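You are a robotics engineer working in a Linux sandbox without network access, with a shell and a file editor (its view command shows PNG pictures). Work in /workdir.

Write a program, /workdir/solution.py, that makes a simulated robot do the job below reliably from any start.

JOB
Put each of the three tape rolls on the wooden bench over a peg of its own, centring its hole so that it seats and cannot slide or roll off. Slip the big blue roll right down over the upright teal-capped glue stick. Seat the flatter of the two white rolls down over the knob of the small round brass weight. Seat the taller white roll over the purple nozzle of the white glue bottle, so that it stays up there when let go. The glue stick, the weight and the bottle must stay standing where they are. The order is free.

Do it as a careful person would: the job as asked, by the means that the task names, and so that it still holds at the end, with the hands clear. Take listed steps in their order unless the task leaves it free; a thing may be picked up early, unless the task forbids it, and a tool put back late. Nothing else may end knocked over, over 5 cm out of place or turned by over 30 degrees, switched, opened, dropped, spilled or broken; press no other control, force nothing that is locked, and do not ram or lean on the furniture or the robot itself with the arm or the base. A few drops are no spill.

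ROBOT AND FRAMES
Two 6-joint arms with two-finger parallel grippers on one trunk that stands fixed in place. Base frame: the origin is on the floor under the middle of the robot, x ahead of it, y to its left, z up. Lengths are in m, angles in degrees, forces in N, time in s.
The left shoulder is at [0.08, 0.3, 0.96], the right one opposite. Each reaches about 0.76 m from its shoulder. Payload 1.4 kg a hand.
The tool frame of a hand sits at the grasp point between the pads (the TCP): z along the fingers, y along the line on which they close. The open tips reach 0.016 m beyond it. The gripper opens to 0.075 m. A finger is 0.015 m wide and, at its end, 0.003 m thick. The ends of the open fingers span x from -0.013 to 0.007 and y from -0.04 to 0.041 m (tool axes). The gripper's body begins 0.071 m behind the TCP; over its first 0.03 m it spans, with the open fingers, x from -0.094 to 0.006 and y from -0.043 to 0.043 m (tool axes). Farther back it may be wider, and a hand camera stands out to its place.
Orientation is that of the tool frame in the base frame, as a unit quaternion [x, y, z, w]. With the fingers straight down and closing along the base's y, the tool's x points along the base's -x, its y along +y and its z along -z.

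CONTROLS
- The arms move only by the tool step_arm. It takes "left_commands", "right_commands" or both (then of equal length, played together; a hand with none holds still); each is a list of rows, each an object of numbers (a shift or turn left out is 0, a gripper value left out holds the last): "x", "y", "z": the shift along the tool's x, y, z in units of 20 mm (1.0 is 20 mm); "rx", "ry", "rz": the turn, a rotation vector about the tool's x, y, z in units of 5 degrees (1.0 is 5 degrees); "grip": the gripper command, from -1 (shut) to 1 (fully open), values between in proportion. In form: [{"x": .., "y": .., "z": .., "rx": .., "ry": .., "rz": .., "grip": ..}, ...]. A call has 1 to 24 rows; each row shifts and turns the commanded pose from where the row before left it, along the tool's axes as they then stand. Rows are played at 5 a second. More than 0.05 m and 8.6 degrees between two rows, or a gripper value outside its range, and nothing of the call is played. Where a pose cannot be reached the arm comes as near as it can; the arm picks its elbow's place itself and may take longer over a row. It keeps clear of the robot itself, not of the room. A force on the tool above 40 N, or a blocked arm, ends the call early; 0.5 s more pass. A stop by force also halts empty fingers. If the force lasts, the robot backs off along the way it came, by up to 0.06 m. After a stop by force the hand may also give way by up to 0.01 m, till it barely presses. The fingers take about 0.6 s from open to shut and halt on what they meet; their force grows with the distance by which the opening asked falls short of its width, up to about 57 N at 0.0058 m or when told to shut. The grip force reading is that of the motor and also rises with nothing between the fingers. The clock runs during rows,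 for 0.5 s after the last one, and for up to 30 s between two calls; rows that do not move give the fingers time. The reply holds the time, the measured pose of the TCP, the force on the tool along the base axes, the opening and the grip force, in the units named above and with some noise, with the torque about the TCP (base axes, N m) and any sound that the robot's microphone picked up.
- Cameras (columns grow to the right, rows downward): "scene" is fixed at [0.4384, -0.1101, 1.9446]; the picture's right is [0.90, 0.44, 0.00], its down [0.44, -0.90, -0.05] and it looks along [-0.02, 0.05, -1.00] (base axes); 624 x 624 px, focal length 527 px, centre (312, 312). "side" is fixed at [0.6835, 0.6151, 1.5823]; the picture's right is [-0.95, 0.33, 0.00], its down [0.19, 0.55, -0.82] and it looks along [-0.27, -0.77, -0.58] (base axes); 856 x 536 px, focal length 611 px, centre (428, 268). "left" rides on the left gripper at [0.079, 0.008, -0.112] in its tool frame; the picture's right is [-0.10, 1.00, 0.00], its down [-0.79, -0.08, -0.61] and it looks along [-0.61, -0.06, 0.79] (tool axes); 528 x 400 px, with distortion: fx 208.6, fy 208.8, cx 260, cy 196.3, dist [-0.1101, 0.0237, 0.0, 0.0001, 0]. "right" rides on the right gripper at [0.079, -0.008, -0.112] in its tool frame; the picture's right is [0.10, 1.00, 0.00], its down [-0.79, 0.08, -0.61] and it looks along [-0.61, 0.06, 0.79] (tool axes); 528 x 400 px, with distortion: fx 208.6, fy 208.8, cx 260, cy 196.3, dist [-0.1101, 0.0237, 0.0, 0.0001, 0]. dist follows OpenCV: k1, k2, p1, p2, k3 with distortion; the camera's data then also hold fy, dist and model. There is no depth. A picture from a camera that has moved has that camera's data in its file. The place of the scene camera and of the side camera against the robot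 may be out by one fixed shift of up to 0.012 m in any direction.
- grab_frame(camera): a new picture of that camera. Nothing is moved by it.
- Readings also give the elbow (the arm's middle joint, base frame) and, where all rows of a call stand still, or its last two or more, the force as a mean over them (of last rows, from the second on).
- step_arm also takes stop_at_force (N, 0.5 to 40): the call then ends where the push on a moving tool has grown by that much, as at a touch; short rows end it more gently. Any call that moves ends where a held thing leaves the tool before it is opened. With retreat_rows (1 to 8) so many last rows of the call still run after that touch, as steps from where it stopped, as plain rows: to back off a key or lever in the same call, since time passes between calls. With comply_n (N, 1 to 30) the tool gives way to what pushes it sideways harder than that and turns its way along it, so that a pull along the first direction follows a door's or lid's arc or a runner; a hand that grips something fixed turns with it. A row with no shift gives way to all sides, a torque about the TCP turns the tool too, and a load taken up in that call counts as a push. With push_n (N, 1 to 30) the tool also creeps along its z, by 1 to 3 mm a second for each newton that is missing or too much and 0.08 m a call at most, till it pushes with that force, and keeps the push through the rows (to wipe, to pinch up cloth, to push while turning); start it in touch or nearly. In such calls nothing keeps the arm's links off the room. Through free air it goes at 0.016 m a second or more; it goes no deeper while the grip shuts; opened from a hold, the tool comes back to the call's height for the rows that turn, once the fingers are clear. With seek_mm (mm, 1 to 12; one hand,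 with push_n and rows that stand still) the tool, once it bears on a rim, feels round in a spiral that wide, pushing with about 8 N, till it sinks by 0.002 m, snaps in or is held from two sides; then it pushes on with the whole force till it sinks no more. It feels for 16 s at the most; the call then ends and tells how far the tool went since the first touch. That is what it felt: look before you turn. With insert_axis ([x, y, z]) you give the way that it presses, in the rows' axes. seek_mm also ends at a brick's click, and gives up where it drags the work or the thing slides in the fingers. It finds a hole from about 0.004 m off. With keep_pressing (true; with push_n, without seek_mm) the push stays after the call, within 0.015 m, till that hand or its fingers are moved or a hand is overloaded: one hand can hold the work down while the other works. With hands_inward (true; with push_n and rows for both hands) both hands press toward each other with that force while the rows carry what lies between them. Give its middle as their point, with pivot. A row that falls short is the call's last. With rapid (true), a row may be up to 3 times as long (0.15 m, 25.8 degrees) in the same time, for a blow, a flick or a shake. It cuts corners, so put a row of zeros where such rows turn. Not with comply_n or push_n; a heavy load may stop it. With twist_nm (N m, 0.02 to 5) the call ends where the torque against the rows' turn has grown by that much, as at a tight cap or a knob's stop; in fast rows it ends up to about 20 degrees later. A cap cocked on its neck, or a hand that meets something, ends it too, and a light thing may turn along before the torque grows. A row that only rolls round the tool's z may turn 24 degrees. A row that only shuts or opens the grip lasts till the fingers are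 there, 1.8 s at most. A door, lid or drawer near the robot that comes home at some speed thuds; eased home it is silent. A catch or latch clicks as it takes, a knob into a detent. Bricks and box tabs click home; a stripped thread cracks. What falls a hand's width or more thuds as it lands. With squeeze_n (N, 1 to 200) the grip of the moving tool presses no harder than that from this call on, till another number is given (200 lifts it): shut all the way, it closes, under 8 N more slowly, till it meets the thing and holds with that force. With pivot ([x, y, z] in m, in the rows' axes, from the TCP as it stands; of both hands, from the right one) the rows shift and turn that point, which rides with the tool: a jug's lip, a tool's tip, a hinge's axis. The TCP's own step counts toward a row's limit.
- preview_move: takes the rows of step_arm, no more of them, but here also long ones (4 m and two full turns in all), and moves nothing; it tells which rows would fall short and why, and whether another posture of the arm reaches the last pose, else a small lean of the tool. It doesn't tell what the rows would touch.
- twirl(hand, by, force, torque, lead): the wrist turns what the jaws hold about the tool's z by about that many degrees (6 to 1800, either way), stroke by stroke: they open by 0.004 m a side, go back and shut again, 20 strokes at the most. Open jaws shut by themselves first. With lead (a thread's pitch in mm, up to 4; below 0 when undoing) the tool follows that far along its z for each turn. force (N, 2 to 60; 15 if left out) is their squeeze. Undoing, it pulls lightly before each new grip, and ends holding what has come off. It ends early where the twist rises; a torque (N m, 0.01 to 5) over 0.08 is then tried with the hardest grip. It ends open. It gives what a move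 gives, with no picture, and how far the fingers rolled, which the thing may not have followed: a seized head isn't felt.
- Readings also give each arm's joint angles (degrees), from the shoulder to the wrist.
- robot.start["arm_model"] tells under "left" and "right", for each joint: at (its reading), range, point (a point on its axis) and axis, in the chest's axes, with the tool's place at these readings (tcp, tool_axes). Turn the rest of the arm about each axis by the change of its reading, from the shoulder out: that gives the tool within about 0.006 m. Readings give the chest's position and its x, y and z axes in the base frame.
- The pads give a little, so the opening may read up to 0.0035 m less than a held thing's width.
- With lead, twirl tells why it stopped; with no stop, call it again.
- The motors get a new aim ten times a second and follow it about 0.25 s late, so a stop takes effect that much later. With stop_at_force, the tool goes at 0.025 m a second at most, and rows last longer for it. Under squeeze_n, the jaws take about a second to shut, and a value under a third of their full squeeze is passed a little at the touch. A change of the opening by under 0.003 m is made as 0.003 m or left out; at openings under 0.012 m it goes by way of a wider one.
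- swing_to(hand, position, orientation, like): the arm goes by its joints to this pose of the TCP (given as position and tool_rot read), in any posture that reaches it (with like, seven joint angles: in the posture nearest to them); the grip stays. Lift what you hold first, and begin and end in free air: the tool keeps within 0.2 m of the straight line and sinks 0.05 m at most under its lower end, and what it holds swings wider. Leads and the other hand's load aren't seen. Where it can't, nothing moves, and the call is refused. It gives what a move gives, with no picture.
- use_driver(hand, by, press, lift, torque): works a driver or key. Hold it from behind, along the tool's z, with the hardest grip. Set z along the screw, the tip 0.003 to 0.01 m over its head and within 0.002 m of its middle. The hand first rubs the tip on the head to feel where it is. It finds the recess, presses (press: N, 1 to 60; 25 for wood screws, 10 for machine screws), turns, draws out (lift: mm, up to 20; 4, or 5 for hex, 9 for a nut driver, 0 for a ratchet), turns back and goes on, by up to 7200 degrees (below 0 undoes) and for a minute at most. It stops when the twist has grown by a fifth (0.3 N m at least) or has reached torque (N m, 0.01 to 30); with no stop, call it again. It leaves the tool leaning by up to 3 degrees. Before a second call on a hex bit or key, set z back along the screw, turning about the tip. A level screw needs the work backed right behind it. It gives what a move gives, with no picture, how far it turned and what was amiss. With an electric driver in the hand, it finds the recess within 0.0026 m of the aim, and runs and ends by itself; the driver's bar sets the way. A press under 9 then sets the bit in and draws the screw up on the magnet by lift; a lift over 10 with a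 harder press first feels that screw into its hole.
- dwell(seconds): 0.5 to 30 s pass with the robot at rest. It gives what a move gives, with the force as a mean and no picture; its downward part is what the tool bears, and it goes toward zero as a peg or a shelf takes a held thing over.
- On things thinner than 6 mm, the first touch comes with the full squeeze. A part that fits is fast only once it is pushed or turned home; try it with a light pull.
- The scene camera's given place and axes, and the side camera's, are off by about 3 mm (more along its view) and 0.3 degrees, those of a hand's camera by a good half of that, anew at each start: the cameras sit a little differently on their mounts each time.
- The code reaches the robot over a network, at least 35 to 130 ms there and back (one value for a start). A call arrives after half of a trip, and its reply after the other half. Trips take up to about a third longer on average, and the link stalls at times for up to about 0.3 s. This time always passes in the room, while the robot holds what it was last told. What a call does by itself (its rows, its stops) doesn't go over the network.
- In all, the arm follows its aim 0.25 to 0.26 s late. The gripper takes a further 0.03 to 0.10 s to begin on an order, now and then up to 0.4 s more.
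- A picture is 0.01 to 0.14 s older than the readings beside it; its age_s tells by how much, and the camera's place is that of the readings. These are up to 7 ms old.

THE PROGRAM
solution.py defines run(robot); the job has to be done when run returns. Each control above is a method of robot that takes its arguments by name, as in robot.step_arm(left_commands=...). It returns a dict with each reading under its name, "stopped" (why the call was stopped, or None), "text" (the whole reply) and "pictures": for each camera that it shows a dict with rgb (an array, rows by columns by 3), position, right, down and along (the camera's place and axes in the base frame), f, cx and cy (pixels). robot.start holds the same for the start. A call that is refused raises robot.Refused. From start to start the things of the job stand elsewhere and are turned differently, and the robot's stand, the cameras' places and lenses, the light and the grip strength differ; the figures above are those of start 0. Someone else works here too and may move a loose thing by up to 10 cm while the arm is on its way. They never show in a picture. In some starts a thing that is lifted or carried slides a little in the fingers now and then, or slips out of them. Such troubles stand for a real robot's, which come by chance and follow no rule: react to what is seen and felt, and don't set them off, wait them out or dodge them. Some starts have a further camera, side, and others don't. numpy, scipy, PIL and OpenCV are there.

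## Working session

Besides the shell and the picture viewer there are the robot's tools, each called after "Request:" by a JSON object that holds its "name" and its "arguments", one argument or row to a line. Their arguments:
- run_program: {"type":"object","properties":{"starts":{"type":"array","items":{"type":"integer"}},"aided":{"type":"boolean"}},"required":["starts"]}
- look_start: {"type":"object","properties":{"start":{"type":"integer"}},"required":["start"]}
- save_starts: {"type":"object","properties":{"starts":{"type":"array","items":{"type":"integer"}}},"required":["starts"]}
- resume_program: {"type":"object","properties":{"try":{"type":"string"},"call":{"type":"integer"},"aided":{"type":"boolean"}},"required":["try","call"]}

Start 0 reads:
t: 0.0
left_position: [0.3064, 0.3003, 0.8851]
left_tool_rot: [0.0, 1.0, -0.003, 0.002]
left_wrist_force: [0.9, 0.4, -0.1]
left_ft_torque: [-0.01, 0.0, -0.03]
left_gripper_width: 0.075
left_gripper_force: 0.0
left_joint angles: [-0.2, 7.9, 0.0, 118.2, 53.7, 89.7, -0.2]
left_elbow: [0.1161, 0.3001, 1.222]
right_position: [0.3077, -0.3004, 0.8848]
right_tool_rot: [-0.004, 1.0, -0.004, 0.005]
right_wrist_force: [0.0, 0.4, 0.8]
right_ft_torque: [0.0, 0.05, -0.03]
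right_gripper_width: 0.075
right_gripper_force: 0.0
right_joint angles: [0.2, 7.8, 0.0, 118.3, 53.3, 90.4, -0.3]
right_elbow: [0.1162, -0.3, 1.222]
chest position: [0.0001, 0.0, 0.9602]
chest axes: [[1.0, 0.0, 0.0], [0.0, 1.0, 0.0], [0.0, 0.0, 1.0]]
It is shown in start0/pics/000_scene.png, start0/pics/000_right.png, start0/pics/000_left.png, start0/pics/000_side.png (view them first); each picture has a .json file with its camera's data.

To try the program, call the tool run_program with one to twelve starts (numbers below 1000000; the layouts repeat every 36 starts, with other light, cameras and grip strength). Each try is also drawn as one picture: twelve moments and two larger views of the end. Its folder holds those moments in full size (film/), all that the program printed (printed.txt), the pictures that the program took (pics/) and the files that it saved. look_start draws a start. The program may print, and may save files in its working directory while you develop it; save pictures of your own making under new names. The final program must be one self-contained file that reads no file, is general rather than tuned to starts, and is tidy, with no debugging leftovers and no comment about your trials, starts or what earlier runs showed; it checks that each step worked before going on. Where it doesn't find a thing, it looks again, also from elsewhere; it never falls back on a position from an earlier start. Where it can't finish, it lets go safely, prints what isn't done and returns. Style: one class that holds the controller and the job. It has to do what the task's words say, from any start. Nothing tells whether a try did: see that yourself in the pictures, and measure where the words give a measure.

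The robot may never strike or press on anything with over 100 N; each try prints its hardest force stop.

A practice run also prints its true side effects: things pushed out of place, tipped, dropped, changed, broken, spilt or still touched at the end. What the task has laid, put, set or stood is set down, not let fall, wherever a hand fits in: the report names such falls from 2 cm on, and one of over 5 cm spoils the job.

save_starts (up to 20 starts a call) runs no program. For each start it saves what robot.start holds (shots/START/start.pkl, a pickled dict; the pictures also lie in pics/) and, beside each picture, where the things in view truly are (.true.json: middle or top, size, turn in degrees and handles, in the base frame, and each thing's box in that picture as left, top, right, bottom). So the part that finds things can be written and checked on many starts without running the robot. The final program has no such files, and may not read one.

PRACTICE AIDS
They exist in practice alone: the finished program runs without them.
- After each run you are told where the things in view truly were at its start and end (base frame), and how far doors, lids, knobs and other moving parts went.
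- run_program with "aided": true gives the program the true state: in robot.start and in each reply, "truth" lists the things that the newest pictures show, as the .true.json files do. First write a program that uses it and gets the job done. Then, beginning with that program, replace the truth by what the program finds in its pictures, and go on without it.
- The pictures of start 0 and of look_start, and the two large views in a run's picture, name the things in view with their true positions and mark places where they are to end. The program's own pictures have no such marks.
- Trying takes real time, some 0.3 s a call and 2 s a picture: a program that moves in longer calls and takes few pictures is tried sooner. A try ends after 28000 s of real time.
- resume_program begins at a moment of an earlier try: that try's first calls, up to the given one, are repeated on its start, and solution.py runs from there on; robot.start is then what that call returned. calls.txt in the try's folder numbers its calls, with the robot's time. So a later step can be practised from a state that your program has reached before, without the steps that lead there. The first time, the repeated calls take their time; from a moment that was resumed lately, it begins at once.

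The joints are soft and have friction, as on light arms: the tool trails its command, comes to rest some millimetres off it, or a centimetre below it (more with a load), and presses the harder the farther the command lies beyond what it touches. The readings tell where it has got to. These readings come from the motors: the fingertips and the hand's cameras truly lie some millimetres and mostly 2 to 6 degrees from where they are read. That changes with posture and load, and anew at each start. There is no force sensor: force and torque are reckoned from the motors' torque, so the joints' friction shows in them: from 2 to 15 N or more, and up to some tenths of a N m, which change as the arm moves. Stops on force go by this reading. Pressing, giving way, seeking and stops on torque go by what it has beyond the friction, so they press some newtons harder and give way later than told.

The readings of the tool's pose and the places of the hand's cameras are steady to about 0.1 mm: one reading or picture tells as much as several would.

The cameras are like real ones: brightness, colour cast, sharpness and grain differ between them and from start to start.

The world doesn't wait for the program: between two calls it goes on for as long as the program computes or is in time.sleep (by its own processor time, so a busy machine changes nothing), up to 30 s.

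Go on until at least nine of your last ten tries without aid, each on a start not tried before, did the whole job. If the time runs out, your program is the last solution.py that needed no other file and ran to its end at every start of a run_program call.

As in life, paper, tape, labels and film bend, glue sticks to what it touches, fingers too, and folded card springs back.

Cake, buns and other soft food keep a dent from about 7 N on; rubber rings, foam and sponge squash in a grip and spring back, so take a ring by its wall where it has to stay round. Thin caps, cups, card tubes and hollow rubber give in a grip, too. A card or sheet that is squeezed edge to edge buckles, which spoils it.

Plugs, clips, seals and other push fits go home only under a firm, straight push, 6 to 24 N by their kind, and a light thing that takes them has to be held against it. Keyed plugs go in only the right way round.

```bash
cd /workdir; ls -laR . | head -50; cat start0/pics/*.json; nproc; free -g; python3 -c "import cv2,scipy,numpy,sys;print(cv2.__version__,scipy.__version__,numpy.__version__,sys.version)"; pip list 2>/dev/null
```

```text
.:
total 16
drwxr-xr-x  4 agent agent 4096 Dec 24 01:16 .
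drwxr-xr-x 22 root  root  4096 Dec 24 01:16 ..
drwxr-xr-x  2 agent agent 4096 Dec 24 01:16 pics
drwxr-xr-x  3 agent agent 4096 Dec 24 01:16 start0

./pics:
total 8
drwxr-xr-x 2 agent agent 4096 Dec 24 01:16 .
drwxr-xr-x 4 agent agent 4096 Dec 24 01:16 ..

./start0:
total 12
drwxr-xr-x 3 agent agent 4096 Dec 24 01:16 .
drwxr-xr-x 4 agent agent 4096 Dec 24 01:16 ..
drwxr-xr-x 2 agent agent 4096 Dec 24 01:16 pics

./start0/pics:
total 1892
drwxr-xr-x 2 agent agent   4096 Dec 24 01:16 .
drwxr-xr-x 3 agent agent   4096 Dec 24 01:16 ..
-rw-r--r-- 1 agent agent    275 Jan  1  1970 000_left.json
-rw-r--r-- 1 agent agent 318108 Jan  1  1970 000_left.png
-rw-r--r-- 1 agent agent    274 Jan  1  1970 000_right.json
-rw-r--r-- 1 agent agent 294695 Jan  1  1970 000_right.png
-rw-r--r-- 1 agent agent    196 Jan  1  1970 000_scene.json
-rw-r--r-- 1 agent agent 586734 Jan  1  1970 000_scene.png
-rw-r--r-- 1 agent agent    196 Jan  1  1970 000_side.json
-rw-r--r-- 1 agent agent 707136 Jan  1  1970 000_side.png
{"position": [0.2272, 0.3088, 0.9959], "right": [0.0966, 0.9953, -0.0055], "down": [0.7846, -0.0727, 0.6158], "along": [0.6125, -0.0638, -0.7879], "f": 208.6, "cx": 260.0, "cy": 196.3, "fy": 208.8, "dist": [-0.1101, 0.0237, 0.0, 0.0001, 0], "model": "radial", "age_s": 0.037}{"position": [0.2276, -0.3088, 0.9963], "right": [-0.1068, 0.9943, -0.0092], "down": [0.7801, 0.0894, 0.6192], "along": [0.6165, 0.059, -0.7852], "f": 208.6, "cx": 260.0, "cy": 196.3, "fy": 208.8, "dist": [-0.1101, 0.0237, 0.0, 0.0001, 0], "model": "radial", "age_s": 0.018}{"position": [0.4384, -0.1101, 1.9446], "right": [0.8997, 0.4366, 0.0], "down": [0.436, -0.8984, -0.0522], "along": [-0.0228, 0.047, -0.9986], "f": 526.6, "cx": 312.0, "cy": 312.0, "age_s": 0.025}{"position": [0.6835, 0.6151, 1.5823], "right":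 [-0.9454, 0.326, 0.0], "down": [0.1883, 0.546, -0.8163], "along": [-0.2661, -0.7717, -0.5776], "f": 611.3, "cx": 428.0, "cy": 268.0, "age_s": 0.029}2
               total        used        free      shared  buff/cache   available
Mem:               3           0           3           0           0           3
Swap:              0           0           0
4.12.0 1.16.1 2.3.5 3.13.15 (main, Aug  5 2026, 12:25:43) [GCC 15.3.0]
```

View /workdir/start0/pics/000_scene.png

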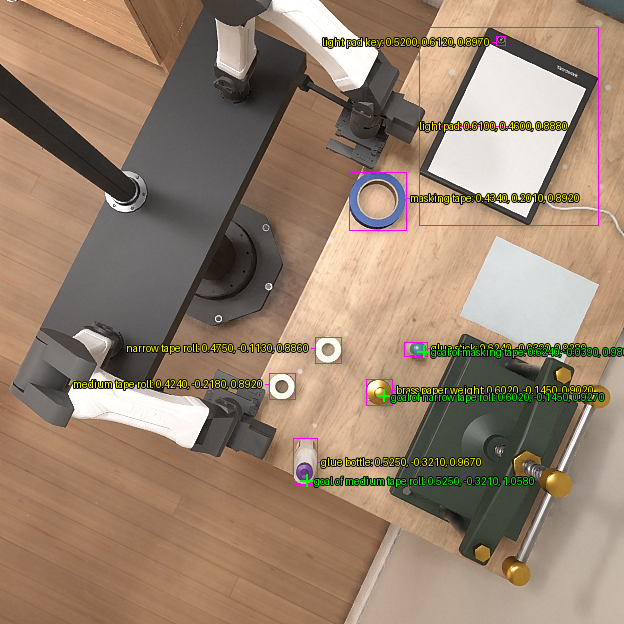

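View /workdir/start0/pics/000_side.png

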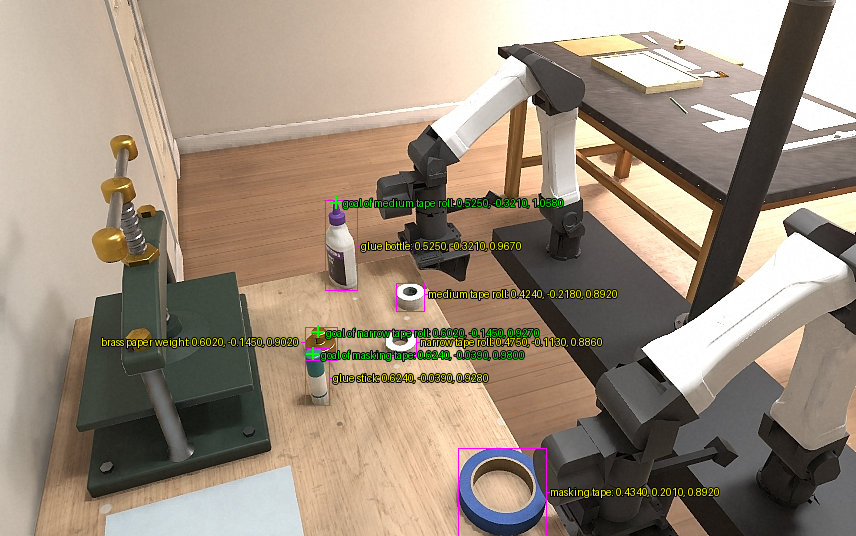

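View /workdir/start0/pics/000_left.png

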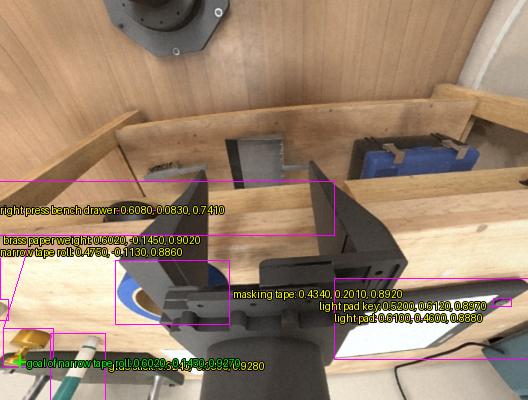

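View /workdir/start0/pics/000_right.png

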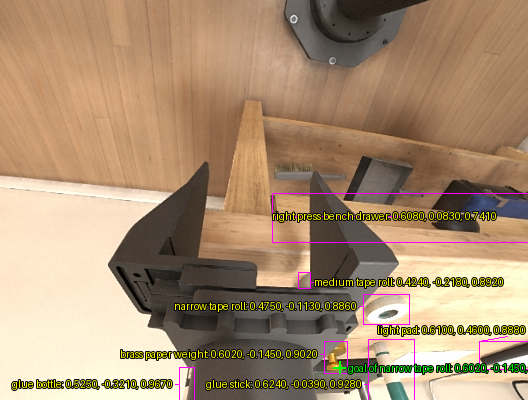

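Request:
{"name": "save_starts", "arguments": {
  "starts": [0,1,2,3,4,5,6,7,8,9,10,11,12,13,14,15,16,17,18,19]
}}

```text
shots/0: start.pkl, pics/000_scene.true.json, pics/000_right.true.json, pics/000_left.true.json, pics/000_side.true.json
shots/1: start.pkl, pics/000_scene.true.json, pics/000_right.true.json, pics/000_left.true.json, pics/000_side.true.json
shots/2: start.pkl, pics/000_scene.true.json, pics/000_right.true.json, pics/000_left.true.json, pics/000_side.true.json
shots/3: start.pkl, pics/000_scene.true.json, pics/000_right.true.json, pics/000_left.true.json, pics/000_side.true.json
shots/4: start.pkl, pics/000_scene.true.json, pics/000_right.true.json, pics/000_left.true.json, pics/000_side.true.json
shots/5: start.pkl, pics/000_scene.true.json, pics/000_right.true.json, pics/000_left.true.json, pics/000_side.true.json
shots/6: start.pkl, pics/000_scene.true.json, pics/000_right.true.json, pics/000_left.true.json, pics/000_side.true.json
shots/7: start.pkl, pics/000_scene.true.json, pics/000_right.true.json, pics/000_left.true.json, pics/000_side.true.json
shots/8: start.pkl, pics/000_scene.true.json, pics/000_right.true.json, pics/000_left.true.json, pics/000_side.true.json
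shots/9: start.pkl, pics/000_scene.true.json, pics/000_right.true.json, pics/000_left.true.json, pics/000_side.true.json
shots/10: start.pkl, pics/000_scene.true.json, pics/000_right.true.json, pics/000_left.true.json, pics/000_side.true.json
shots/11: start.pkl, pics/000_scene.true.json, pics/000_right.true.json, pics/000_left.true.json, pics/000_side.true.json
shots/12: start.pkl, pics/000_scene.true.json, pics/000_right.true.json, pics/000_left.true.json, pics/000_side.true.json
shots/13: start.pkl, pics/000_scene.true.json, pics/000_right.true.json, pics/000_left.true.json, pics/000_side.true.json
shots/14: start.pkl, pics/000_scene.true.json, pics/000_right.true.json, pics/000_left.true.json, pics/000_side.true.json
shots/15: start.pkl, pics/000_scene.true.json, pics/000_right.true.json, pics/000_left.true.json, pics/000_side.true.json
shots/16: start.pkl, pics/000_scene.true.json, pics/000_right.true.json, pics/000_left.true.json, pics/000_side.true.json
shots/17: start.pkl, pics/000_scene.true.json, pics/000_right.true.json, pics/000_left.true.json, pics/000_side.true.json
shots/18: start.pkl, pics/000_scene.true.json, pics/000_right.true.json, pics/000_left.true.json, pics/000_side.true.json
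shots/19: start.pkl, pics/000_scene.true.json, pics/000_right.true.json, pics/000_left.true.json, pics/000_side.true.json
```

```bash
cd /workdir; ls shots/0 shots/0/pics; cat shots/0/pics/000_scene.true.json; echo; python3 -c "
import pickle
d=pickle.load(open('shots/0/start.pkl','rb'))
for k,v in d.items():
    if k=='pictures':
        for c,p in v.items(): print(c,{a:(b if a!='rgb' else b.shape) for a,b in p.items()})
    else: print(k,':',v)
"
```

```text
shots/0:
pics
start.pkl

shots/0/pics:
000_left.json
000_left.png
000_left.true.json
000_right.json
000_right.png
000_right.true.json
000_scene.json
000_scene.png
000_scene.true.json
000_side.json
000_side.png
000_side.true.json
{"time_s": 0.0, "things": [{"name": "masking tape", "centre": [0.434, 0.201, 0.892], "size": [0.112, 0.112, 0.025], "yaw": -97.0, "tilt": 0, "foot_top_z": [0.88, 0.905], "box": [349, 172, 406, 230]}, {"name": "glue stick", "centre": [0.624, -0.039, 0.928], "size": [0.025, 0.024, 0.097], "yaw": 58.0, "tilt": 0, "foot_top_z": [0.88, 0.977], "box": [404, 342, 427, 356]}, {"name": "narrow tape roll", "centre": [0.475, -0.113, 0.886], "size": [0.052, 0.052, 0.012], "yaw": 153.0, "tilt": 0, "foot_top_z": [0.88, 0.892], "box": [315, 337, 341, 363]}, {"name": "brass paper weight", "centre": [0.602, -0.145, 0.902], "size": [0.05, 0.05, 0.044], "yaw": 36.0, "tilt": 0, "foot_top_z": [0.88, 0.924], "box": [366, 379, 392, 405]}, {"name": "medium tape roll", "centre": [0.424, -0.218, 0.892], "size": [0.05, 0.05, 0.025], "yaw": -21.0, "tilt": 0, "foot_top_z": [0.88, 0.905], "box": [269, 373, 295, 399]}, {"name": "glue bottle", "centre": [0.525, -0.321, 0.967], "size": [0.066, 0.042, 0.175], "yaw": 108.0, "tilt": 0, "foot_top_z": [0.88, 1.055], "box": [293, 438, 317, 484]}, {"name": "light pad", "centre":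 [0.61, 0.46, 0.888], "size": [0.34, 0.25, 0.016], "yaw": -90.0, "tilt": 0, "foot_top_z": [0.88, 0.896], "box": [419, 27, 598, 225]}, {"name": "light pad key", "centre": [0.52, 0.612, 0.897], "handles": [[0.52, 0.612, 0.898]], "moves": "slides", "axis": [0.0, 0.0, -1.0], "now": -0.0, "shut_open": [0.0, 0.002], "box": [496, 36, 505, 45]}, {"name": "right press bench drawer", "centre": [0.608, 0.083, 0.741], "handles": [[0.41, 0.083, 0.764]], "moves": "slides", "axis": [-1.0, 0.0, 0.0], "now": 0.0, "shut_open": [0.0, 0.385]}]}
stopped : None
text : t: 0.0
left_position: [0.3064, 0.3003, 0.8851]
left_tool_rot: [0.0, 1.0, -0.003, 0.002]
left_wrist_force: [0.9, 0.4, -0.1]
left_ft_torque: [-0.01, 0.0, -0.03]
left_gripper_width: 0.075
left_gripper_force: 0.0
left_joint angles: [-0.2, 7.9, 0.0, 118.2, 53.7, 89.7, -0.2]
left_elbow: [0.1161, 0.3001, 1.222]
right_position: [0.3077, -0.3004, 0.8848]
right_tool_rot: [-0.004, 1.0, -0.004, 0.005]
right_wrist_force: [0.0, 0.4, 0.8]
right_ft_torque: [0.0, 0.05, -0.03]
right_gripper_width: 0.075
right_gripper_force: 0.0
right_joint angles: [0.2, 7.8, 0.0, 118.3, 53.3, 90.4, -0.3]
right_elbow: [0.1162, -0.3, 1.222]
chest position: [0.0001, 0.0, 0.9602]
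chest axes: [[1.0, 0.0, 0.0], [0.0, 1.0, 0.0], [0.0, 0.0, 1.0]]
t : 0.0
left_position : [0.3064, 0.3003, 0.8851]
left_tool_rot : [0.0, 1.0, -0.003, 0.002]
left_wrist_force : [0.9, 0.4, -0.1]
left_ft_torque : [-0.01, 0.0, -0.03]
left_gripper_width : 0.075
left_gripper_force : 0.0
left_joint angles : [-0.2, 7.9, 0.0, 118.2, 53.7, 89.7, -0.2]
left_elbow : [0.1161, 0.3001, 1.222]
right_position : [0.3077, -0.3004, 0.8848]
right_tool_rot : [-0.004, 1.0, -0.004, 0.005]
right_wrist_force : [0.0, 0.4, 0.8]
right_ft_torque : [0.0, 0.05, -0.03]
right_gripper_width : 0.075
right_gripper_force : 0.0
right_joint angles : [0.2, 7.8, 0.0, 118.3, 53.3, 90.4, -0.3]
right_elbow : [0.1162, -0.3, 1.222]
chest position : [0.0001, 0.0, 0.9602]
chest axes : [[1.0, 0.0, 0.0], [0.0, 1.0, 0.0], [0.0, 0.0, 1.0]]
scene {'position': array([ 0.4384, -0.1101,  1.9446]), 'right': array([0.8997, 0.4366, 0.    ]), 'down': array([ 0.436 , -0.8984, -0.0522]), 'along': array([-0.0228,  0.047 , -0.9986]), 'f': 526.6, 'cx': 312.0, 'cy': 312.0, 'age_s': 0.025, 'rgb': (624, 624, 3)}
right {'position': array([ 0.2276, -0.3088,  0.9963]), 'right': array([-0.1068,  0.9943, -0.0092]), 'down': array([0.7801, 0.0894, 0.6192]), 'along': array([ 0.6165,  0.059 , -0.7852]), 'f': 208.6, 'cx': 260.0, 'cy': 196.3, 'fy': 208.8, 'dist': array([-1.101e-01,  2.370e-02,  0.000e+00,  1.000e-04,  0.000e+00]), 'model': 'radial', 'age_s': 0.018, 'rgb': (400, 528, 3)}
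left {'position': array([0.2272, 0.3088, 0.9959]), 'right': array([ 0.0966,  0.9953, -0.0055]), 'down': array([ 0.7846, -0.0727,  0.6158]), 'along': array([ 0.6125, -0.0638, -0.7879]), 'f': 208.6, 'cx': 260.0, 'cy': 196.3, 'fy': 208.8, 'dist': array([-1.101e-01,  2.370e-02,  0.000e+00,  1.000e-04,  0.000e+00]), 'model': 'radial', 'age_s': 0.037, 'rgb': (400, 528, 3)}
side {'position': array([0.6835, 0.6151, 1.5823]), 'right': array([-0.9454,  0.326 ,  0.    ]), 'down': array([ 0.1883,  0.546 , -0.8163]), 'along': array([-0.2661, -0.7717, -0.5776]), 'f': 611.3, 'cx': 428.0, 'cy': 268.0, 'age_s': 0.029, 'rgb': (536, 856, 3)}
arm_model : {'left': {'at': [-0.22, 7.87, 0.0, 118.24, 53.66, 89.73, -0.17], 'range': [[-148.0, 173.0], [-88.0, 118.0], [0.0, 0.0], [2.0, 175.0], [-88.0, 88.0], [2.0, 178.0], [-118.0, 118.0]], 'point': [[0.06, 0.3, -0.0409], [0.08, 0.3001, 0.0], [0.08, 0.3001, 0.0], [0.1161, 0.3002, 0.2615], [0.3494, 0.3011, 0.1656], [0.3892, 0.3012, 0.0918], [0.3499, 0.3009, 0.0563]], 'axis': [[0.0, 0.0, -1.0], [-0.0038, 1.0, 0.0], [0.0, 0.0, 0.0], [-0.0038, 1.0, 0.0], [-0.0038, 1.0, 0.0], [1.0, 0.0038, 0.0041], [-0.0041, 0.0047, 1.0]], 'slides': [False, False, False, False, False, False, False], 'tcp': [0.3064, 0.3003, -0.0749], 'tool_axes': [[-1.0, -0.0008, -0.0041], [-0.0007, 1.0, -0.0047], [0.0041, -0.0047, -1.0]]}, 'right': {'at': [0.23, 7.85, 0.0, 118.32, 53.26, 90.41, -0.3], 'range': [[-148.0, 173.0], [-88.0, 118.0], [0.0, 0.0], [2.0, 175.0], [-88.0, 88.0], [2.0, 178.0], [-118.0, 118.0]], 'point': [[0.06, -0.3, -0.0409], [0.08, -0.2999, 0.0], [0.08, -0.2999, 0.0], [0.116, -0.2998, 0.2615], [0.3492, -0.2988, 0.1654], [0.3895, -0.2987, 0.0918], [0.3503, -0.2991, 0.0561]], 'axis': [[0.0, 0.0, 1.0], [-0.004, 1.0, 0.0], [0.0, 0.0, 0.0], [-0.004, 1.0, 0.0], [-0.004,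 1.0, 0.0], [-0.9999, -0.004, -0.0099], [0.0099, -0.007, -0.9999]], 'slides': [False, False, False, False, False, False, False], 'tcp': [0.3076, -0.3004, -0.0753], 'tool_axes': [[-0.9999, -0.0092, -0.0098], [-0.0091, 0.9999, -0.0071], [0.0099, -0.007, -0.9999]]}}
```

Request:
{"name": "save_starts", "arguments": {
  "starts": [20,21,22,23,24,25,26,27,28,29,30,31,32,33,34,35,36,37,38,39]
}}

```text
shots/20: start.pkl, pics/000_scene.true.json, pics/000_right.true.json, pics/000_left.true.json, pics/000_side.true.json
shots/21: start.pkl, pics/000_scene.true.json, pics/000_right.true.json, pics/000_left.true.json, pics/000_side.true.json
shots/22: start.pkl, pics/000_scene.true.json, pics/000_right.true.json, pics/000_left.true.json, pics/000_side.true.json
shots/23: start.pkl, pics/000_scene.true.json, pics/000_right.true.json, pics/000_left.true.json, pics/000_side.true.json
shots/24: start.pkl, pics/000_scene.true.json, pics/000_right.true.json, pics/000_left.true.json, pics/000_side.true.json
shots/25: start.pkl, pics/000_scene.true.json, pics/000_right.true.json, pics/000_left.true.json, pics/000_side.true.json
shots/26: start.pkl, pics/000_scene.true.json, pics/000_right.true.json, pics/000_left.true.json, pics/000_side.true.json
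shots/27: start.pkl, pics/000_scene.true.json, pics/000_right.true.json, pics/000_left.true.json, pics/000_side.true.json
shots/28: start.pkl, pics/000_scene.true.json, pics/000_right.true.json, pics/000_left.true.json, pics/000_side.true.json
shots/29: start.pkl, pics/000_scene.true.json, pics/000_right.true.json, pics/000_left.true.json, pics/000_side.true.json
shots/30: start.pkl, pics/000_scene.true.json, pics/000_right.true.json, pics/000_left.true.json, pics/000_side.true.json
shots/31: start.pkl, pics/000_scene.true.json, pics/000_right.true.json, pics/000_left.true.json, pics/000_side.true.json
shots/32: start.pkl, pics/000_scene.true.json, pics/000_right.true.json, pics/000_left.true.json, pics/000_side.true.json
shots/33: start.pkl, pics/000_scene.true.json, pics/000_right.true.json, pics/000_left.true.json, pics/000_side.true.json
shots/34: start.pkl, pics/000_scene.true.json, pics/000_right.true.json, pics/000_left.true.json, pics/000_side.true.json
shots/35: start.pkl, pics/000_scene.true.json, pics/000_right.true.json, pics/000_left.true.json, pics/000_side.true.json
shots/36: start.pkl, pics/000_scene.true.json, pics/000_right.true.json, pics/000_left.true.json, pics/000_side.true.json
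shots/37: start.pkl, pics/000_scene.true.json, pics/000_right.true.json, pics/000_left.true.json, pics/000_side.true.json
shots/38: start.pkl, pics/000_scene.true.json, pics/000_right.true.json, pics/000_left.true.json, pics/000_side.true.json
shots/39: start.pkl, pics/000_scene.true.json, pics/000_right.true.json, pics/000_left.true.json, pics/000_side.true.json
```

```bash
cd /workdir; cat > tab.py <<'E'
import pickle,json,numpy as np,glob,os
N=["masking tape","glue stick","narrow tape roll","brass paper weight","medium tape roll","glue bottle"]
for s in range(40):
    if not os.path.exists(f'shots/{s}'): continue
    d=pickle.load(open(f'shots/{s}/start.pkl','rb'))
    t={x['name']:x for x in json.load(open(f'shots/{s}/pics/000_scene.true.json'))['things']}
    print(s,' '.join('(%.3f %.3f)'%tuple(t[n]['centre'][:2]) if n in t else 'NONE' for n in N), t[N[0]]['foot_top_z'], 'side' in d['pictures'], d['pictures']['scene']['position'], d['pictures']['scene']['f'], d['left_position'], d['chest position'])
    print('    ',[ (t[n]['size'],t[n]['yaw']) for n in N if n in t], [k for k in t if k not in N])
E
python3 tab.py
```

```text
0 (0.434 0.201) (0.624 -0.039) (0.475 -0.113) (0.602 -0.145) (0.424 -0.218) (0.525 -0.321) [0.88, 0.905] True [ 0.4384 -0.1101  1.9446] 526.6 [0.3064, 0.3003, 0.8851] [0.0001, 0.0, 0.9602]
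     [([0.112, 0.112, 0.025], -97.0), ([0.025, 0.024, 0.097], 58.0), ([0.052, 0.052, 0.012], 153.0), ([0.05, 0.05, 0.044], 36.0), ([0.05, 0.05, 0.025], -21.0), ([0.066, 0.042, 0.175], 108.0)] ['light pad', 'light pad key', 'right press bench drawer']
1 (0.584 0.168) (0.503 0.063) (0.430 0.001) (0.500 -0.088) (0.482 -0.198) (0.659 -0.162) [0.88, 0.905] True [ 0.5241 -0.1213  1.9207] 803.2 [0.3069, 0.3, 0.8852] [-0.0, -0.0, 0.96]
     [([0.112, 0.112, 0.025], -74.0), ([0.025, 0.024, 0.097], 82.0), ([0.052, 0.052, 0.012], 130.0), ([0.05, 0.05, 0.044], -64.0), ([0.05, 0.05, 0.025], -46.0), ([0.066, 0.042, 0.175], -142.0)] ['light pad', 'right press bench drawer']
2 (0.537 0.153) (0.487 0.056) (0.446 -0.127) (0.550 -0.050) (0.468 -0.229) (0.494 -0.317) [0.88, 0.905] True [ 0.5499 -0.0682  1.9298] 666.6 [0.3051, 0.2981, 0.8863] [0.0001, 0.0001, 0.96]
     [([0.112, 0.112, 0.025], -75.0), ([0.025, 0.024, 0.097], -94.0), ([0.052, 0.052, 0.012], -170.0), ([0.05, 0.05, 0.044], -94.0), ([0.05, 0.05, 0.025], -132.0), ([0.066, 0.042, 0.175], 53.0)] ['light pad', 'right press bench drawer']
3 (0.507 0.066) (0.623 -0.053) (0.417 -0.116) (0.678 -0.137) (0.529 -0.270) (0.503 -0.138) [0.88, 0.905] True [0.3717 0.1257 1.9239] 806.9 [0.3052, 0.3002, 0.8851] [0.0001, 0.0, 0.96]
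     [([0.112, 0.112, 0.025], -65.0), ([0.025, 0.024, 0.097], 76.0), ([0.052, 0.052, 0.012], -8.0), ([0.05, 0.05, 0.044], 133.0), ([0.05, 0.05, 0.025], -42.0), ([0.066, 0.042, 0.175], -113.0)] ['light pad', 'light pad key', 'right press bench drawer']
4 (0.601 0.214) (0.512 0.085) (0.467 -0.041) (0.590 0.099) (0.458 -0.283) (0.562 -0.146) [0.88, 0.905] True [ 0.5624 -0.2703  1.889 ] 754.3 [0.3059, 0.3026, 0.8851] [-0.0001, -0.0002, 0.96]
     [([0.112, 0.112, 0.025], 174.0), ([0.025, 0.024, 0.097], -43.0), ([0.052, 0.052, 0.012], 60.0), ([0.05, 0.05, 0.044], 58.0), ([0.05, 0.05, 0.025], 30.0), ([0.066, 0.042, 0.175], -149.0)] ['light pad', 'right press bench drawer', 'light pad key']
5 (0.547 0.221) (0.650 0.070) (0.534 0.043) (0.599 -0.046) (0.574 -0.130) (0.589 -0.266) [0.88, 0.905] True [ 0.3234 -0.2231  1.8743] 633.9 [0.3988, 0.3001, 0.8861] [-0.0001, -0.0002, 0.9599]
     [([0.112, 0.112, 0.025], -162.0), ([0.025, 0.024, 0.097], 71.0), ([0.052, 0.052, 0.012], 154.0), ([0.05, 0.05, 0.044], 81.0), ([0.05, 0.05, 0.025], 15.0), ([0.066, 0.042, 0.175], 70.0)] ['light pad', 'right press bench drawer', 'light pad key']
6 (0.462 0.076) (0.645 -0.026) (0.490 -0.060) (0.616 -0.102) (0.506 -0.172) (0.545 -0.323) [0.88, 0.905] True [ 0.5229 -0.2527  1.9227] 709.5 [0.3059, 0.3012, 0.8858] [-0.0001, 0.0, 0.9599]
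     [([0.112, 0.112, 0.025], 55.0), ([0.025, 0.024, 0.097], 3.0), ([0.052, 0.052, 0.012], -84.0), ([0.05, 0.05, 0.044], 1.0), ([0.05, 0.05, 0.025], -27.0), ([0.066, 0.042, 0.175], 68.0)] ['light pad', 'light pad key', 'right press bench drawer']
7 (0.478 0.219) (0.528 0.035) (0.499 -0.033) (0.646 -0.150) (0.408 -0.113) (0.645 -0.252) [0.88, 0.905] True [ 0.617  -0.2176  1.8939] 604.3 [0.3055, 0.2976, 0.8851] [0.0001, 0.0001, 0.9598]
     [([0.112, 0.112, 0.025], -54.0), ([0.025, 0.024, 0.097], 61.0), ([0.052, 0.052, 0.012], -40.0), ([0.05, 0.05, 0.044], -130.0), ([0.05, 0.05, 0.025], 140.0), ([0.066, 0.042, 0.175], 26.0)] ['light pad', 'right press bench drawer', 'light pad key']
8 (0.686 0.238) (0.729 0.054) (0.552 -0.097) (0.743 -0.013) (0.542 -0.259) (0.758 -0.222) [0.88, 0.905] True [ 0.5175 -0.1916  1.9216] 699.0 [0.3927, 0.2979, 0.8885] [-0.0, -0.0001, 0.9601]
     [([0.112, 0.112, 0.025], 136.0), ([0.025, 0.024, 0.097], -180.0), ([0.052, 0.052, 0.012], -107.0), ([0.05, 0.05, 0.044], 108.0), ([0.05, 0.05, 0.025], 36.0), ([0.066, 0.042, 0.175], 125.0)] ['light pad', 'right press bench drawer', 'light pad key']
9 (0.501 0.121) (0.627 0.060) (0.507 -0.013) (0.646 -0.091) (0.607 -0.184) (0.643 -0.280) [0.88, 0.905] True [ 0.4314 -0.0881  1.9427] 816.5 [0.308, 0.3001, 0.8847] [-0.0001, -0.0, 0.9599]
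     [([0.112, 0.112, 0.025], 109.0), ([0.025, 0.024, 0.097], -100.0), ([0.052, 0.052, 0.012], -32.0), ([0.05, 0.05, 0.044], -5.0), ([0.05, 0.05, 0.025], 79.0), ([0.066, 0.042, 0.175], 26.0)] ['light pad', 'right press bench drawer']
10 (0.400 0.175) (0.612 0.131) (0.469 0.036) (0.553 0.008) (0.503 -0.142) (0.599 -0.075) [0.88, 0.905] True [ 0.4619 -0.0391  1.917 ] 801.3 [0.302, 0.3016, 0.8862] [-0.0, -0.0001, 0.9599]
     [([0.112, 0.112, 0.025], 5.0), ([0.025, 0.024, 0.097], -40.0), ([0.052, 0.052, 0.012], -147.0), ([0.05, 0.05, 0.044], 107.0), ([0.05, 0.05, 0.025], 109.0), ([0.066, 0.042, 0.175], 20.0)] ['right press bench drawer', 'light pad', 'silicone release board']
11 (0.517 0.227) (0.651 0.095) (0.477 0.038) (0.610 -0.017) (0.445 -0.104) (0.626 -0.177) [0.88, 0.905] True [ 0.652  -0.1975  1.8844] 712.4 [0.3079, 0.3008, 0.8853] [-0.0001, -0.0, 0.96]
     [([0.112, 0.112, 0.025], 68.0), ([0.025, 0.024, 0.097], -76.0), ([0.052, 0.052, 0.012], -87.0), ([0.05, 0.05, 0.044], -173.0), ([0.05, 0.05, 0.025], 119.0), ([0.066, 0.042, 0.175], 117.0)] ['light pad', 'right press bench drawer', 'light pad key']
12 (0.528 0.142) (0.550 0.031) (0.489 -0.051) (0.661 -0.242) (0.479 -0.204) (0.668 -0.155) [0.88, 0.905] True [0.5908 0.199  1.9146] 728.4 [0.3066, 0.3006, 0.8848] [-0.0001, -0.0, 0.9598]
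     [([0.112, 0.112, 0.025], 161.0), ([0.025, 0.024, 0.097], 33.0), ([0.052, 0.052, 0.012], -115.0), ([0.05, 0.05, 0.044], -23.0), ([0.05, 0.05, 0.025], -165.0), ([0.066, 0.042, 0.175], 149.0)] ['light pad', 'light pad key', 'right press bench drawer']
13 (0.551 0.228) (0.516 0.112) (0.417 0.029) (0.575 -0.064) (0.429 -0.076) (0.554 -0.286) [0.88, 0.905] True [ 0.1546 -0.1248  1.8834] 627.6 [0.3079, 0.3001, 0.8851] [0.0002, 0.0001, 0.96]
     [([0.112, 0.112, 0.025], -25.0), ([0.025, 0.024, 0.097], 36.0), ([0.052, 0.052, 0.012], -81.0), ([0.05, 0.05, 0.044], -39.0), ([0.05, 0.05, 0.025], -44.0), ([0.066, 0.042, 0.175], 74.0)] ['light pad', 'right press bench drawer']
14 (0.470 0.116) (0.546 0.009) (0.404 -0.023) (0.524 -0.114) (0.408 -0.128) (0.550 -0.273) [0.88, 0.905] True [ 0.0765 -0.1585  1.8575] 692.8 [0.3037, 0.2982, 0.887] [0.0, 0.0001, 0.96]
     [([0.112, 0.112, 0.025], -83.0), ([0.025, 0.024, 0.097], 100.0), ([0.052, 0.052, 0.012], -17.0), ([0.05, 0.05, 0.044], -136.0), ([0.05, 0.05, 0.025], -54.0), ([0.066, 0.042, 0.175], 119.0)] ['light pad', 'light pad key', 'right press bench drawer']
15 (0.501 0.143) (0.659 0.072) (0.440 -0.018) (0.680 -0.134) (0.526 -0.176) (0.531 -0.083) [0.88, 0.905] True [ 0.3985 -0.0444  1.9351] 790.2 [0.3067, 0.3002, 0.8844] [-0.0002, 0.0, 0.9601]
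     [([0.112, 0.112, 0.025], 120.0), ([0.025, 0.024, 0.097], 114.0), ([0.052, 0.052, 0.012], 176.0), ([0.05, 0.05, 0.044], 31.0), ([0.05, 0.05, 0.025], 82.0), ([0.066, 0.042, 0.175], 129.0)] ['light pad', 'right press bench drawer', 'light pad key']
16 (0.543 0.222) (0.604 0.033) (0.435 0.014) (0.577 -0.173) (0.490 -0.077) (0.588 -0.288) [0.88, 0.905] True [ 0.1611 -0.1641  1.8841] 603.0 [0.3064, 0.3, 0.8844] [-0.0001, -0.0001, 0.9601]
     [([0.112, 0.112, 0.025], 26.0), ([0.025, 0.024, 0.097], -94.0), ([0.052, 0.052, 0.012], -146.0), ([0.05, 0.05, 0.044], 135.0), ([0.05, 0.05, 0.025], 62.0), ([0.066, 0.042, 0.175], 60.0)] ['light pad', 'right press bench drawer', 'light pad key']
17 (0.547 0.167) (0.572 -0.013) (0.480 -0.081) (0.493 0.053) (0.499 -0.218) (0.627 -0.205) [0.88, 0.905] True [0.1965 0.033  1.8968] 775.1 [0.3075, 0.2999, 0.8848] [-0.0001, 0.0, 0.96]
     [([0.112, 0.112, 0.025], 98.0), ([0.025, 0.024, 0.097], -157.0), ([0.052, 0.052, 0.012], 83.0), ([0.05, 0.05, 0.044], 168.0), ([0.05, 0.05, 0.025], -117.0), ([0.066, 0.042, 0.175], 176.0)] ['light pad', 'right press bench drawer', 'light pad key']
18 (0.496 0.248) (0.565 0.120) (0.450 -0.022) (0.573 -0.020) (0.425 -0.138) (0.658 -0.149) [0.88, 0.905] True [ 0.1915 -0.0482  1.9047] 731.3 [0.3054, 0.2997, 0.8849] [0.0002, -0.0002, 0.9598]
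     [([0.112, 0.112, 0.025], 151.0), ([0.025, 0.024, 0.097], -129.0), ([0.052, 0.052, 0.012], 11.0), ([0.05, 0.05, 0.044], -16.0), ([0.05, 0.05, 0.025], 85.0), ([0.066, 0.042, 0.175], 128.0)] ['light pad', 'right press bench drawer']
19 (0.504 0.221) (0.609 0.197) (0.541 0.096) (0.630 -0.042) (0.490 -0.159) (0.593 -0.130) [0.88, 0.905] True [ 0.4881 -0.325   1.8728] 823.4 [0.307, 0.2981, 0.8852] [0.0001, -0.0, 0.96]
     [([0.112, 0.112, 0.025], -77.0), ([0.025, 0.024, 0.097], -165.0), ([0.052, 0.052, 0.012], 114.0), ([0.05, 0.05, 0.044], 137.0), ([0.05, 0.05, 0.025], -89.0), ([0.066, 0.042, 0.175], -9.0)] ['right press bench drawer', 'light pad', 'silicone release board']
20 (0.558 0.241) (0.439 0.101) (0.383 0.006) (0.591 -0.086) (0.383 -0.199) (0.518 -0.291) [0.88, 0.905] True [0.1244 0.0395 2.2473] 857.2 [0.3042, 0.3026, 0.8843] [-0.0, 0.0001, 0.96]
     [([0.112, 0.112, 0.025], -27.0), ([0.025, 0.024, 0.097], 31.0), ([0.052, 0.052, 0.012], -30.0), ([0.05, 0.05, 0.044], -179.0), ([0.05, 0.05, 0.025], -96.0), ([0.066, 0.042, 0.175], 174.0)] ['light pad', 'right press bench drawer']
21 (0.542 0.271) (0.579 0.164) (0.399 0.101) (0.436 0.008) (0.375 -0.143) (0.547 0.006) [0.88, 0.905] True [0.5021 0.1541 1.9166] 806.5 [0.3097, 0.3006, 0.8868] [0.0, -0.0, 0.9601]
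     [([0.112, 0.112, 0.025], 22.0), ([0.025, 0.024, 0.097], 121.0), ([0.052, 0.052, 0.012], -23.0), ([0.05, 0.05, 0.044], -142.0), ([0.05, 0.05, 0.025], -110.0), ([0.066, 0.042, 0.175], -153.0)] ['right press bench drawer', 'light pad', 'light pad key', 'silicone release board']
22 (0.585 0.191) (0.546 0.074) (0.417 -0.068) (0.649 0.036) (0.507 -0.139) (0.585 -0.175) [0.88, 0.905] True [ 0.1238 -0.1221  1.8631] 755.9 [0.3045, 0.3007, 0.8867] [-0.0001, -0.0001, 0.96]
     [([0.112, 0.112, 0.025], -176.0), ([0.025, 0.024, 0.097], 88.0), ([0.052, 0.052, 0.012], 41.0), ([0.05, 0.05, 0.044], -28.0), ([0.05, 0.05, 0.025], -84.0), ([0.066, 0.042, 0.175], 158.0)] ['light pad', 'right press bench drawer', 'light pad key']
23 (0.508 0.142) (0.649 0.044) (0.423 0.000) (0.663 -0.042) (0.540 -0.248) (0.509 -0.090) [0.88, 0.905] True [ 0.2688 -0.0618  1.9123] 726.9 [0.3052, 0.3001, 0.8848] [-0.0, 0.0003, 0.9598]
     [([0.112, 0.112, 0.025], -123.0), ([0.025, 0.024, 0.097], 117.0), ([0.052, 0.052, 0.012], -135.0), ([0.05, 0.05, 0.044], -92.0), ([0.05, 0.05, 0.025], -133.0), ([0.066, 0.042, 0.175], 129.0)] ['light pad', 'right press bench drawer']
24 (0.495 0.200) (0.493 0.098) (0.404 0.029) (0.668 0.034) (0.468 -0.117) (0.610 -0.202) [0.88, 0.905] True [ 0.3013 -0.04    1.9195] 705.4 [0.3058, 0.3003, 0.884] [-0.0001, -0.0001, 0.9598]
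     [([0.112, 0.112, 0.025], 0.0), ([0.025, 0.024, 0.097], -81.0), ([0.052, 0.052, 0.012], 124.0), ([0.05, 0.05, 0.044], 110.0), ([0.05, 0.05, 0.025], -58.0), ([0.066, 0.042, 0.175], 11.0)] ['light pad', 'right press bench drawer', 'light pad key']
25 (0.548 0.259) (0.556 0.163) (0.475 0.067) (0.420 -0.084) (0.530 -0.116) (0.574 -0.208) [0.88, 0.905] True [ 0.1505 -0.0985  1.8853] 688.6 [0.3097, 0.3004, 0.887] [0.0001, 0.0, 0.96]
     [([0.112, 0.112, 0.025], -79.0), ([0.025, 0.024, 0.097], -3.0), ([0.052, 0.052, 0.012], -101.0), ([0.05, 0.05, 0.044], -157.0), ([0.05, 0.05, 0.025], 77.0), ([0.066, 0.042, 0.175], 31.0)] ['light pad', 'right press bench drawer', 'light pad key']
26 (0.458 0.139) (0.639 0.089) (0.498 0.004) (0.647 -0.102) (0.511 -0.141) (0.584 -0.294) [0.88, 0.905] True [ 0.1715 -0.1259  1.8929] 660.4 [0.307, 0.3028, 0.8849] [0.0002, 0.0003, 0.9601]
     [([0.112, 0.112, 0.025], -57.0), ([0.025, 0.024, 0.097], 119.0), ([0.052, 0.052, 0.012], -138.0), ([0.05, 0.05, 0.044], -161.0), ([0.05, 0.05, 0.025], -180.0), ([0.066, 0.042, 0.175], -85.0)] ['light pad', 'right press bench drawer', 'light pad key']
27 (0.533 0.172) (0.570 0.016) (0.554 -0.066) (0.624 -0.055) (0.510 -0.263) (0.633 -0.210) [0.88, 0.905] True [0.7124 0.186  1.8894] 682.7 [0.3062, 0.3, 0.8846] [0.0001, -0.0001, 0.9601]
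     [([0.112, 0.112, 0.025], -114.0), ([0.025, 0.024, 0.097], -127.0), ([0.052, 0.052, 0.012], -176.0), ([0.05, 0.05, 0.044], -170.0), ([0.05, 0.05, 0.025], 32.0), ([0.066, 0.042, 0.175], -98.0)] ['light pad', 'right press bench drawer', 'light pad key']
28 (0.483 0.252) (0.509 0.136) (0.412 0.014) (0.455 -0.066) (0.480 -0.218) (0.623 -0.155) [0.88, 0.905] True [ 0.5006 -0.0146  1.9237] 603.7 [0.3051, 0.2991, 0.8877] [-0.0, 0.0, 0.9601]
     [([0.112, 0.112, 0.025], -93.0), ([0.025, 0.024, 0.097], -148.0), ([0.052, 0.052, 0.012], 46.0), ([0.05, 0.05, 0.044], 7.0), ([0.05, 0.05, 0.025], 11.0), ([0.066, 0.042, 0.175], 30.0)] ['right press bench drawer', 'light pad', 'light pad key', 'silicone release board']
29 (0.453 0.189) (0.638 0.121) (0.459 0.021) (0.646 -0.094) (0.551 -0.151) (0.555 -0.276) [0.88, 0.905] True [0.3629 0.0891 1.9295] 577.9 [0.3068, 0.2998, 0.8847] [0.0001, -0.0001, 0.9601]
     [([0.112, 0.112, 0.025], -74.0), ([0.025, 0.024, 0.097], 38.0), ([0.052, 0.052, 0.012], -163.0), ([0.05, 0.05, 0.044], 10.0), ([0.05, 0.05, 0.025], 3.0), ([0.066, 0.042, 0.175], 57.0)] ['light pad', 'right press bench drawer']
30 (0.555 0.207) (0.652 0.061) (0.525 0.002) (0.589 -0.074) (0.507 -0.128) (0.718 -0.273) [0.88, 0.905] True [0.599  0.2685 1.8958] 692.9 [0.3976, 0.2997, 0.8854] [-0.0001, 0.0001, 0.9601]
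     [([0.112, 0.112, 0.025], -106.0), ([0.025, 0.024, 0.097], 38.0), ([0.052, 0.052, 0.012], 171.0), ([0.05, 0.05, 0.044], -62.0), ([0.05, 0.05, 0.025], 36.0), ([0.066, 0.042, 0.175], 179.0)] ['light pad', 'right press bench drawer', 'light pad key']
31 (0.437 0.197) (0.487 0.032) (0.420 -0.122) (0.517 -0.146) (0.409 -0.224) (0.505 -0.334) [0.88, 0.905] True [0.4588 0.1344 1.9198] 655.4 [0.3064, 0.3022, 0.8854] [0.0003, 0.0002, 0.9599]
     [([0.112, 0.112, 0.025], -85.0), ([0.025, 0.024, 0.097], 135.0), ([0.052, 0.052, 0.012], -83.0), ([0.05, 0.05, 0.044], 177.0), ([0.05, 0.05, 0.025], 94.0), ([0.066, 0.042, 0.175], 150.0)] ['light pad', 'light pad key', 'right press bench drawer']
32 (0.485 0.182) (0.520 0.055) (0.395 -0.102) (0.510 -0.092) (0.492 -0.304) (0.514 -0.188) [0.88, 0.905] True [ 0.263  -0.0647  1.9451] 746.8 [0.3077, 0.2989, 0.8844] [0.0001, 0.0001, 0.9601]
     [([0.112, 0.112, 0.025], 67.0), ([0.025, 0.024, 0.097], -65.0), ([0.052, 0.052, 0.012], 176.0), ([0.05, 0.05, 0.044], 149.0), ([0.05, 0.05, 0.025], -24.0), ([0.066, 0.042, 0.175], 165.0)] ['light pad', 'right press bench drawer']
33 (0.432 0.236) (0.638 0.210) (0.463 0.072) (0.579 0.066) (0.509 -0.064) (0.551 -0.192) [0.88, 0.905] True [ 0.3374 -0.2502  1.8817] 689.0 [0.3071, 0.3004, 0.8853] [0.0001, -0.0, 0.9598]
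     [([0.112, 0.112, 0.025], 13.0), ([0.025, 0.024, 0.097], -31.0), ([0.052, 0.052, 0.012], -6.0), ([0.05, 0.05, 0.044], 148.0), ([0.05, 0.05, 0.025], 119.0), ([0.066, 0.042, 0.175], -156.0)] ['right press bench drawer', 'light pad']
34 (0.458 0.195) (0.573 0.117) (0.459 0.053) (0.590 -0.057) (0.486 -0.126) (0.613 -0.138) [0.88, 0.905] True [ 0.7146 -0.1171  1.8699] 760.9 [0.3071, 0.3001, 0.8854] [0.0, 0.0, 0.9599]
     [([0.112, 0.112, 0.025], 126.0), ([0.025, 0.024, 0.097], 23.0), ([0.052, 0.052, 0.012], -79.0), ([0.05, 0.05, 0.044], -104.0), ([0.05, 0.05, 0.025], 89.0), ([0.066, 0.042, 0.175], 161.0)] ['light pad', 'right press bench drawer']
35 (0.480 0.340) (0.652 0.128) (0.468 0.004) (0.569 -0.001) (0.452 -0.165) (0.541 -0.181) [0.88, 0.905] True [0.1618 0.2748 1.9712] 679.0 [0.3197, 0.5434, 0.8873] [-0.0, -0.0002, 0.96]
     [([0.112, 0.112, 0.025], -127.0), ([0.025, 0.024, 0.097], -17.0), ([0.052, 0.052, 0.012], -78.0), ([0.05, 0.05, 0.044], -69.0), ([0.05, 0.05, 0.025], -62.0), ([0.066, 0.042, 0.175], -25.0)] ['light pad key', 'light pad', 'heat press dial', 'right press bench drawer']
36 (0.434 0.201) (0.624 -0.039) (0.475 -0.113) (0.602 -0.145) (0.424 -0.218) (0.525 -0.321) [0.88, 0.905] True [0.2709 0.0222 1.9344] 567.4 [0.3064, 0.3, 0.8854] [-0.0001, 0.0002, 0.9601]
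     [([0.112, 0.112, 0.025], -97.0), ([0.025, 0.024, 0.097], 58.0), ([0.052, 0.052, 0.012], 153.0), ([0.05, 0.05, 0.044], 36.0), ([0.05, 0.05, 0.025], -21.0), ([0.066, 0.042, 0.175], 108.0)] ['light pad', 'light pad key', 'right press bench drawer']
37 (0.584 0.168) (0.503 0.063) (0.430 0.001) (0.500 -0.088) (0.482 -0.198) (0.659 -0.162) [0.88, 0.905] True [ 0.1039 -0.0415  1.8626] 752.7 [0.3069, 0.3028, 0.8854] [-0.0001, -0.0001, 0.96]
     [([0.112, 0.112, 0.025], -74.0), ([0.025, 0.024, 0.097], 82.0), ([0.052, 0.052, 0.012], 130.0), ([0.05, 0.05, 0.044], -64.0), ([0.05, 0.05, 0.025], -46.0), ([0.066, 0.042, 0.175], -142.0)] ['light pad', 'right press bench drawer']
38 (0.537 0.153) (0.487 0.056) (0.446 -0.127) (0.550 -0.050) (0.468 -0.229) (0.494 -0.317) [0.88, 0.905] True [ 0.3823 -0.0897  1.9431] 701.0 [0.3054, 0.3021, 0.8851] [0.0003, -0.0, 0.96]
     [([0.112, 0.112, 0.025], -75.0), ([0.025, 0.024, 0.097], -94.0), ([0.052, 0.052, 0.012], -170.0), ([0.05, 0.05, 0.044], -94.0), ([0.05, 0.05, 0.025], -132.0), ([0.066, 0.042, 0.175], 53.0)] ['light pad', 'light pad key', 'right press bench drawer']
39 (0.507 0.066) (0.623 -0.053) (0.417 -0.116) (0.678 -0.137) (0.529 -0.270) (0.503 -0.138) [0.88, 0.905] True [ 0.0744 -0.0575  2.2269] 857.2 [0.3053, 0.3017, 0.8853] [0.0002, 0.0001, 0.96]
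     [([0.112, 0.112, 0.025], -65.0), ([0.025, 0.024, 0.097], 76.0), ([0.052, 0.052, 0.012], -8.0), ([0.05, 0.05, 0.044], 133.0), ([0.05, 0.05, 0.025], -42.0), ([0.066, 0.042, 0.175], -113.0)] ['light pad', 'light pad key', 'right press bench drawer']
```

```bash
cd /workdir; mkdir -p v; cat > mont.py <<'E'
import cv2,numpy as np,sys
def mont(ims,cols,out,w=None):
    if w: ims=[cv2.resize(i,(w,int(i.shape[0]*w/i.shape[1])),interpolation=cv2.INTER_AREA if w<i.shape[1] else cv2.INTER_CUBIC) for i in ims]
    H=max(i.shape[0] for i in ims);W=max(i.shape[1] for i in ims)
    rows=(len(ims)+cols-1)//cols
    M=np.zeros((rows*H,cols*W,3),np.uint8)
    for k,i in enumerate(ims):
        r,c=divmod(k,cols); M[r*H:r*H+i.shape[0],c*W:c*W+i.shape[1]]=i
    cv2.imwrite(out,M)
E
python3 -c "
from mont import *
for j in range(3):
  ims=[]
  for s in range(12*j,12*j+12):
    i=cv2.imread(f'shots/{s}/pics/000_scene.png'); print(i.shape); cv2.putText(i,str(s),(10,40),0,1.2,(0,0,255),3); ims.append(i)
  mont(ims,4,f'v/scene{j}.png',480)
ims=[]
for s in range(12):
    i=cv2.imread(f'shots/{s}/pics/000_side.png'); cv2.putText(i,str(s),(10,40),0,1.2,(0,0,255),3); ims.append(i)
mont(ims,3,f'v/side.png',640)
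"
```

```text
(624, 624, 3)
(624, 624, 3)
(624, 624, 3)
(624, 624, 3)
(624, 624, 3)
(624, 624, 3)
(624, 624, 3)
(624, 624, 3)
(624, 624, 3)
(624, 624, 3)
(624, 624, 3)
(624, 624, 3)
(624, 624, 3)
(624, 624, 3)
(624, 624, 3)
(624, 624, 3)
(624, 624, 3)
(624, 624, 3)
(624, 624, 3)
(624, 624, 3)
(624, 624, 3)
(624, 624, 3)
(624, 624, 3)
(624, 624, 3)
(624, 624, 3)
(624, 624, 3)
(624, 624, 3)
(624, 624, 3)
(624, 624, 3)
(624, 624, 3)
(624, 624, 3)
(624, 624, 3)
(624, 624, 3)
(624, 624, 3)
(624, 624, 3)
(624, 624, 3)
```

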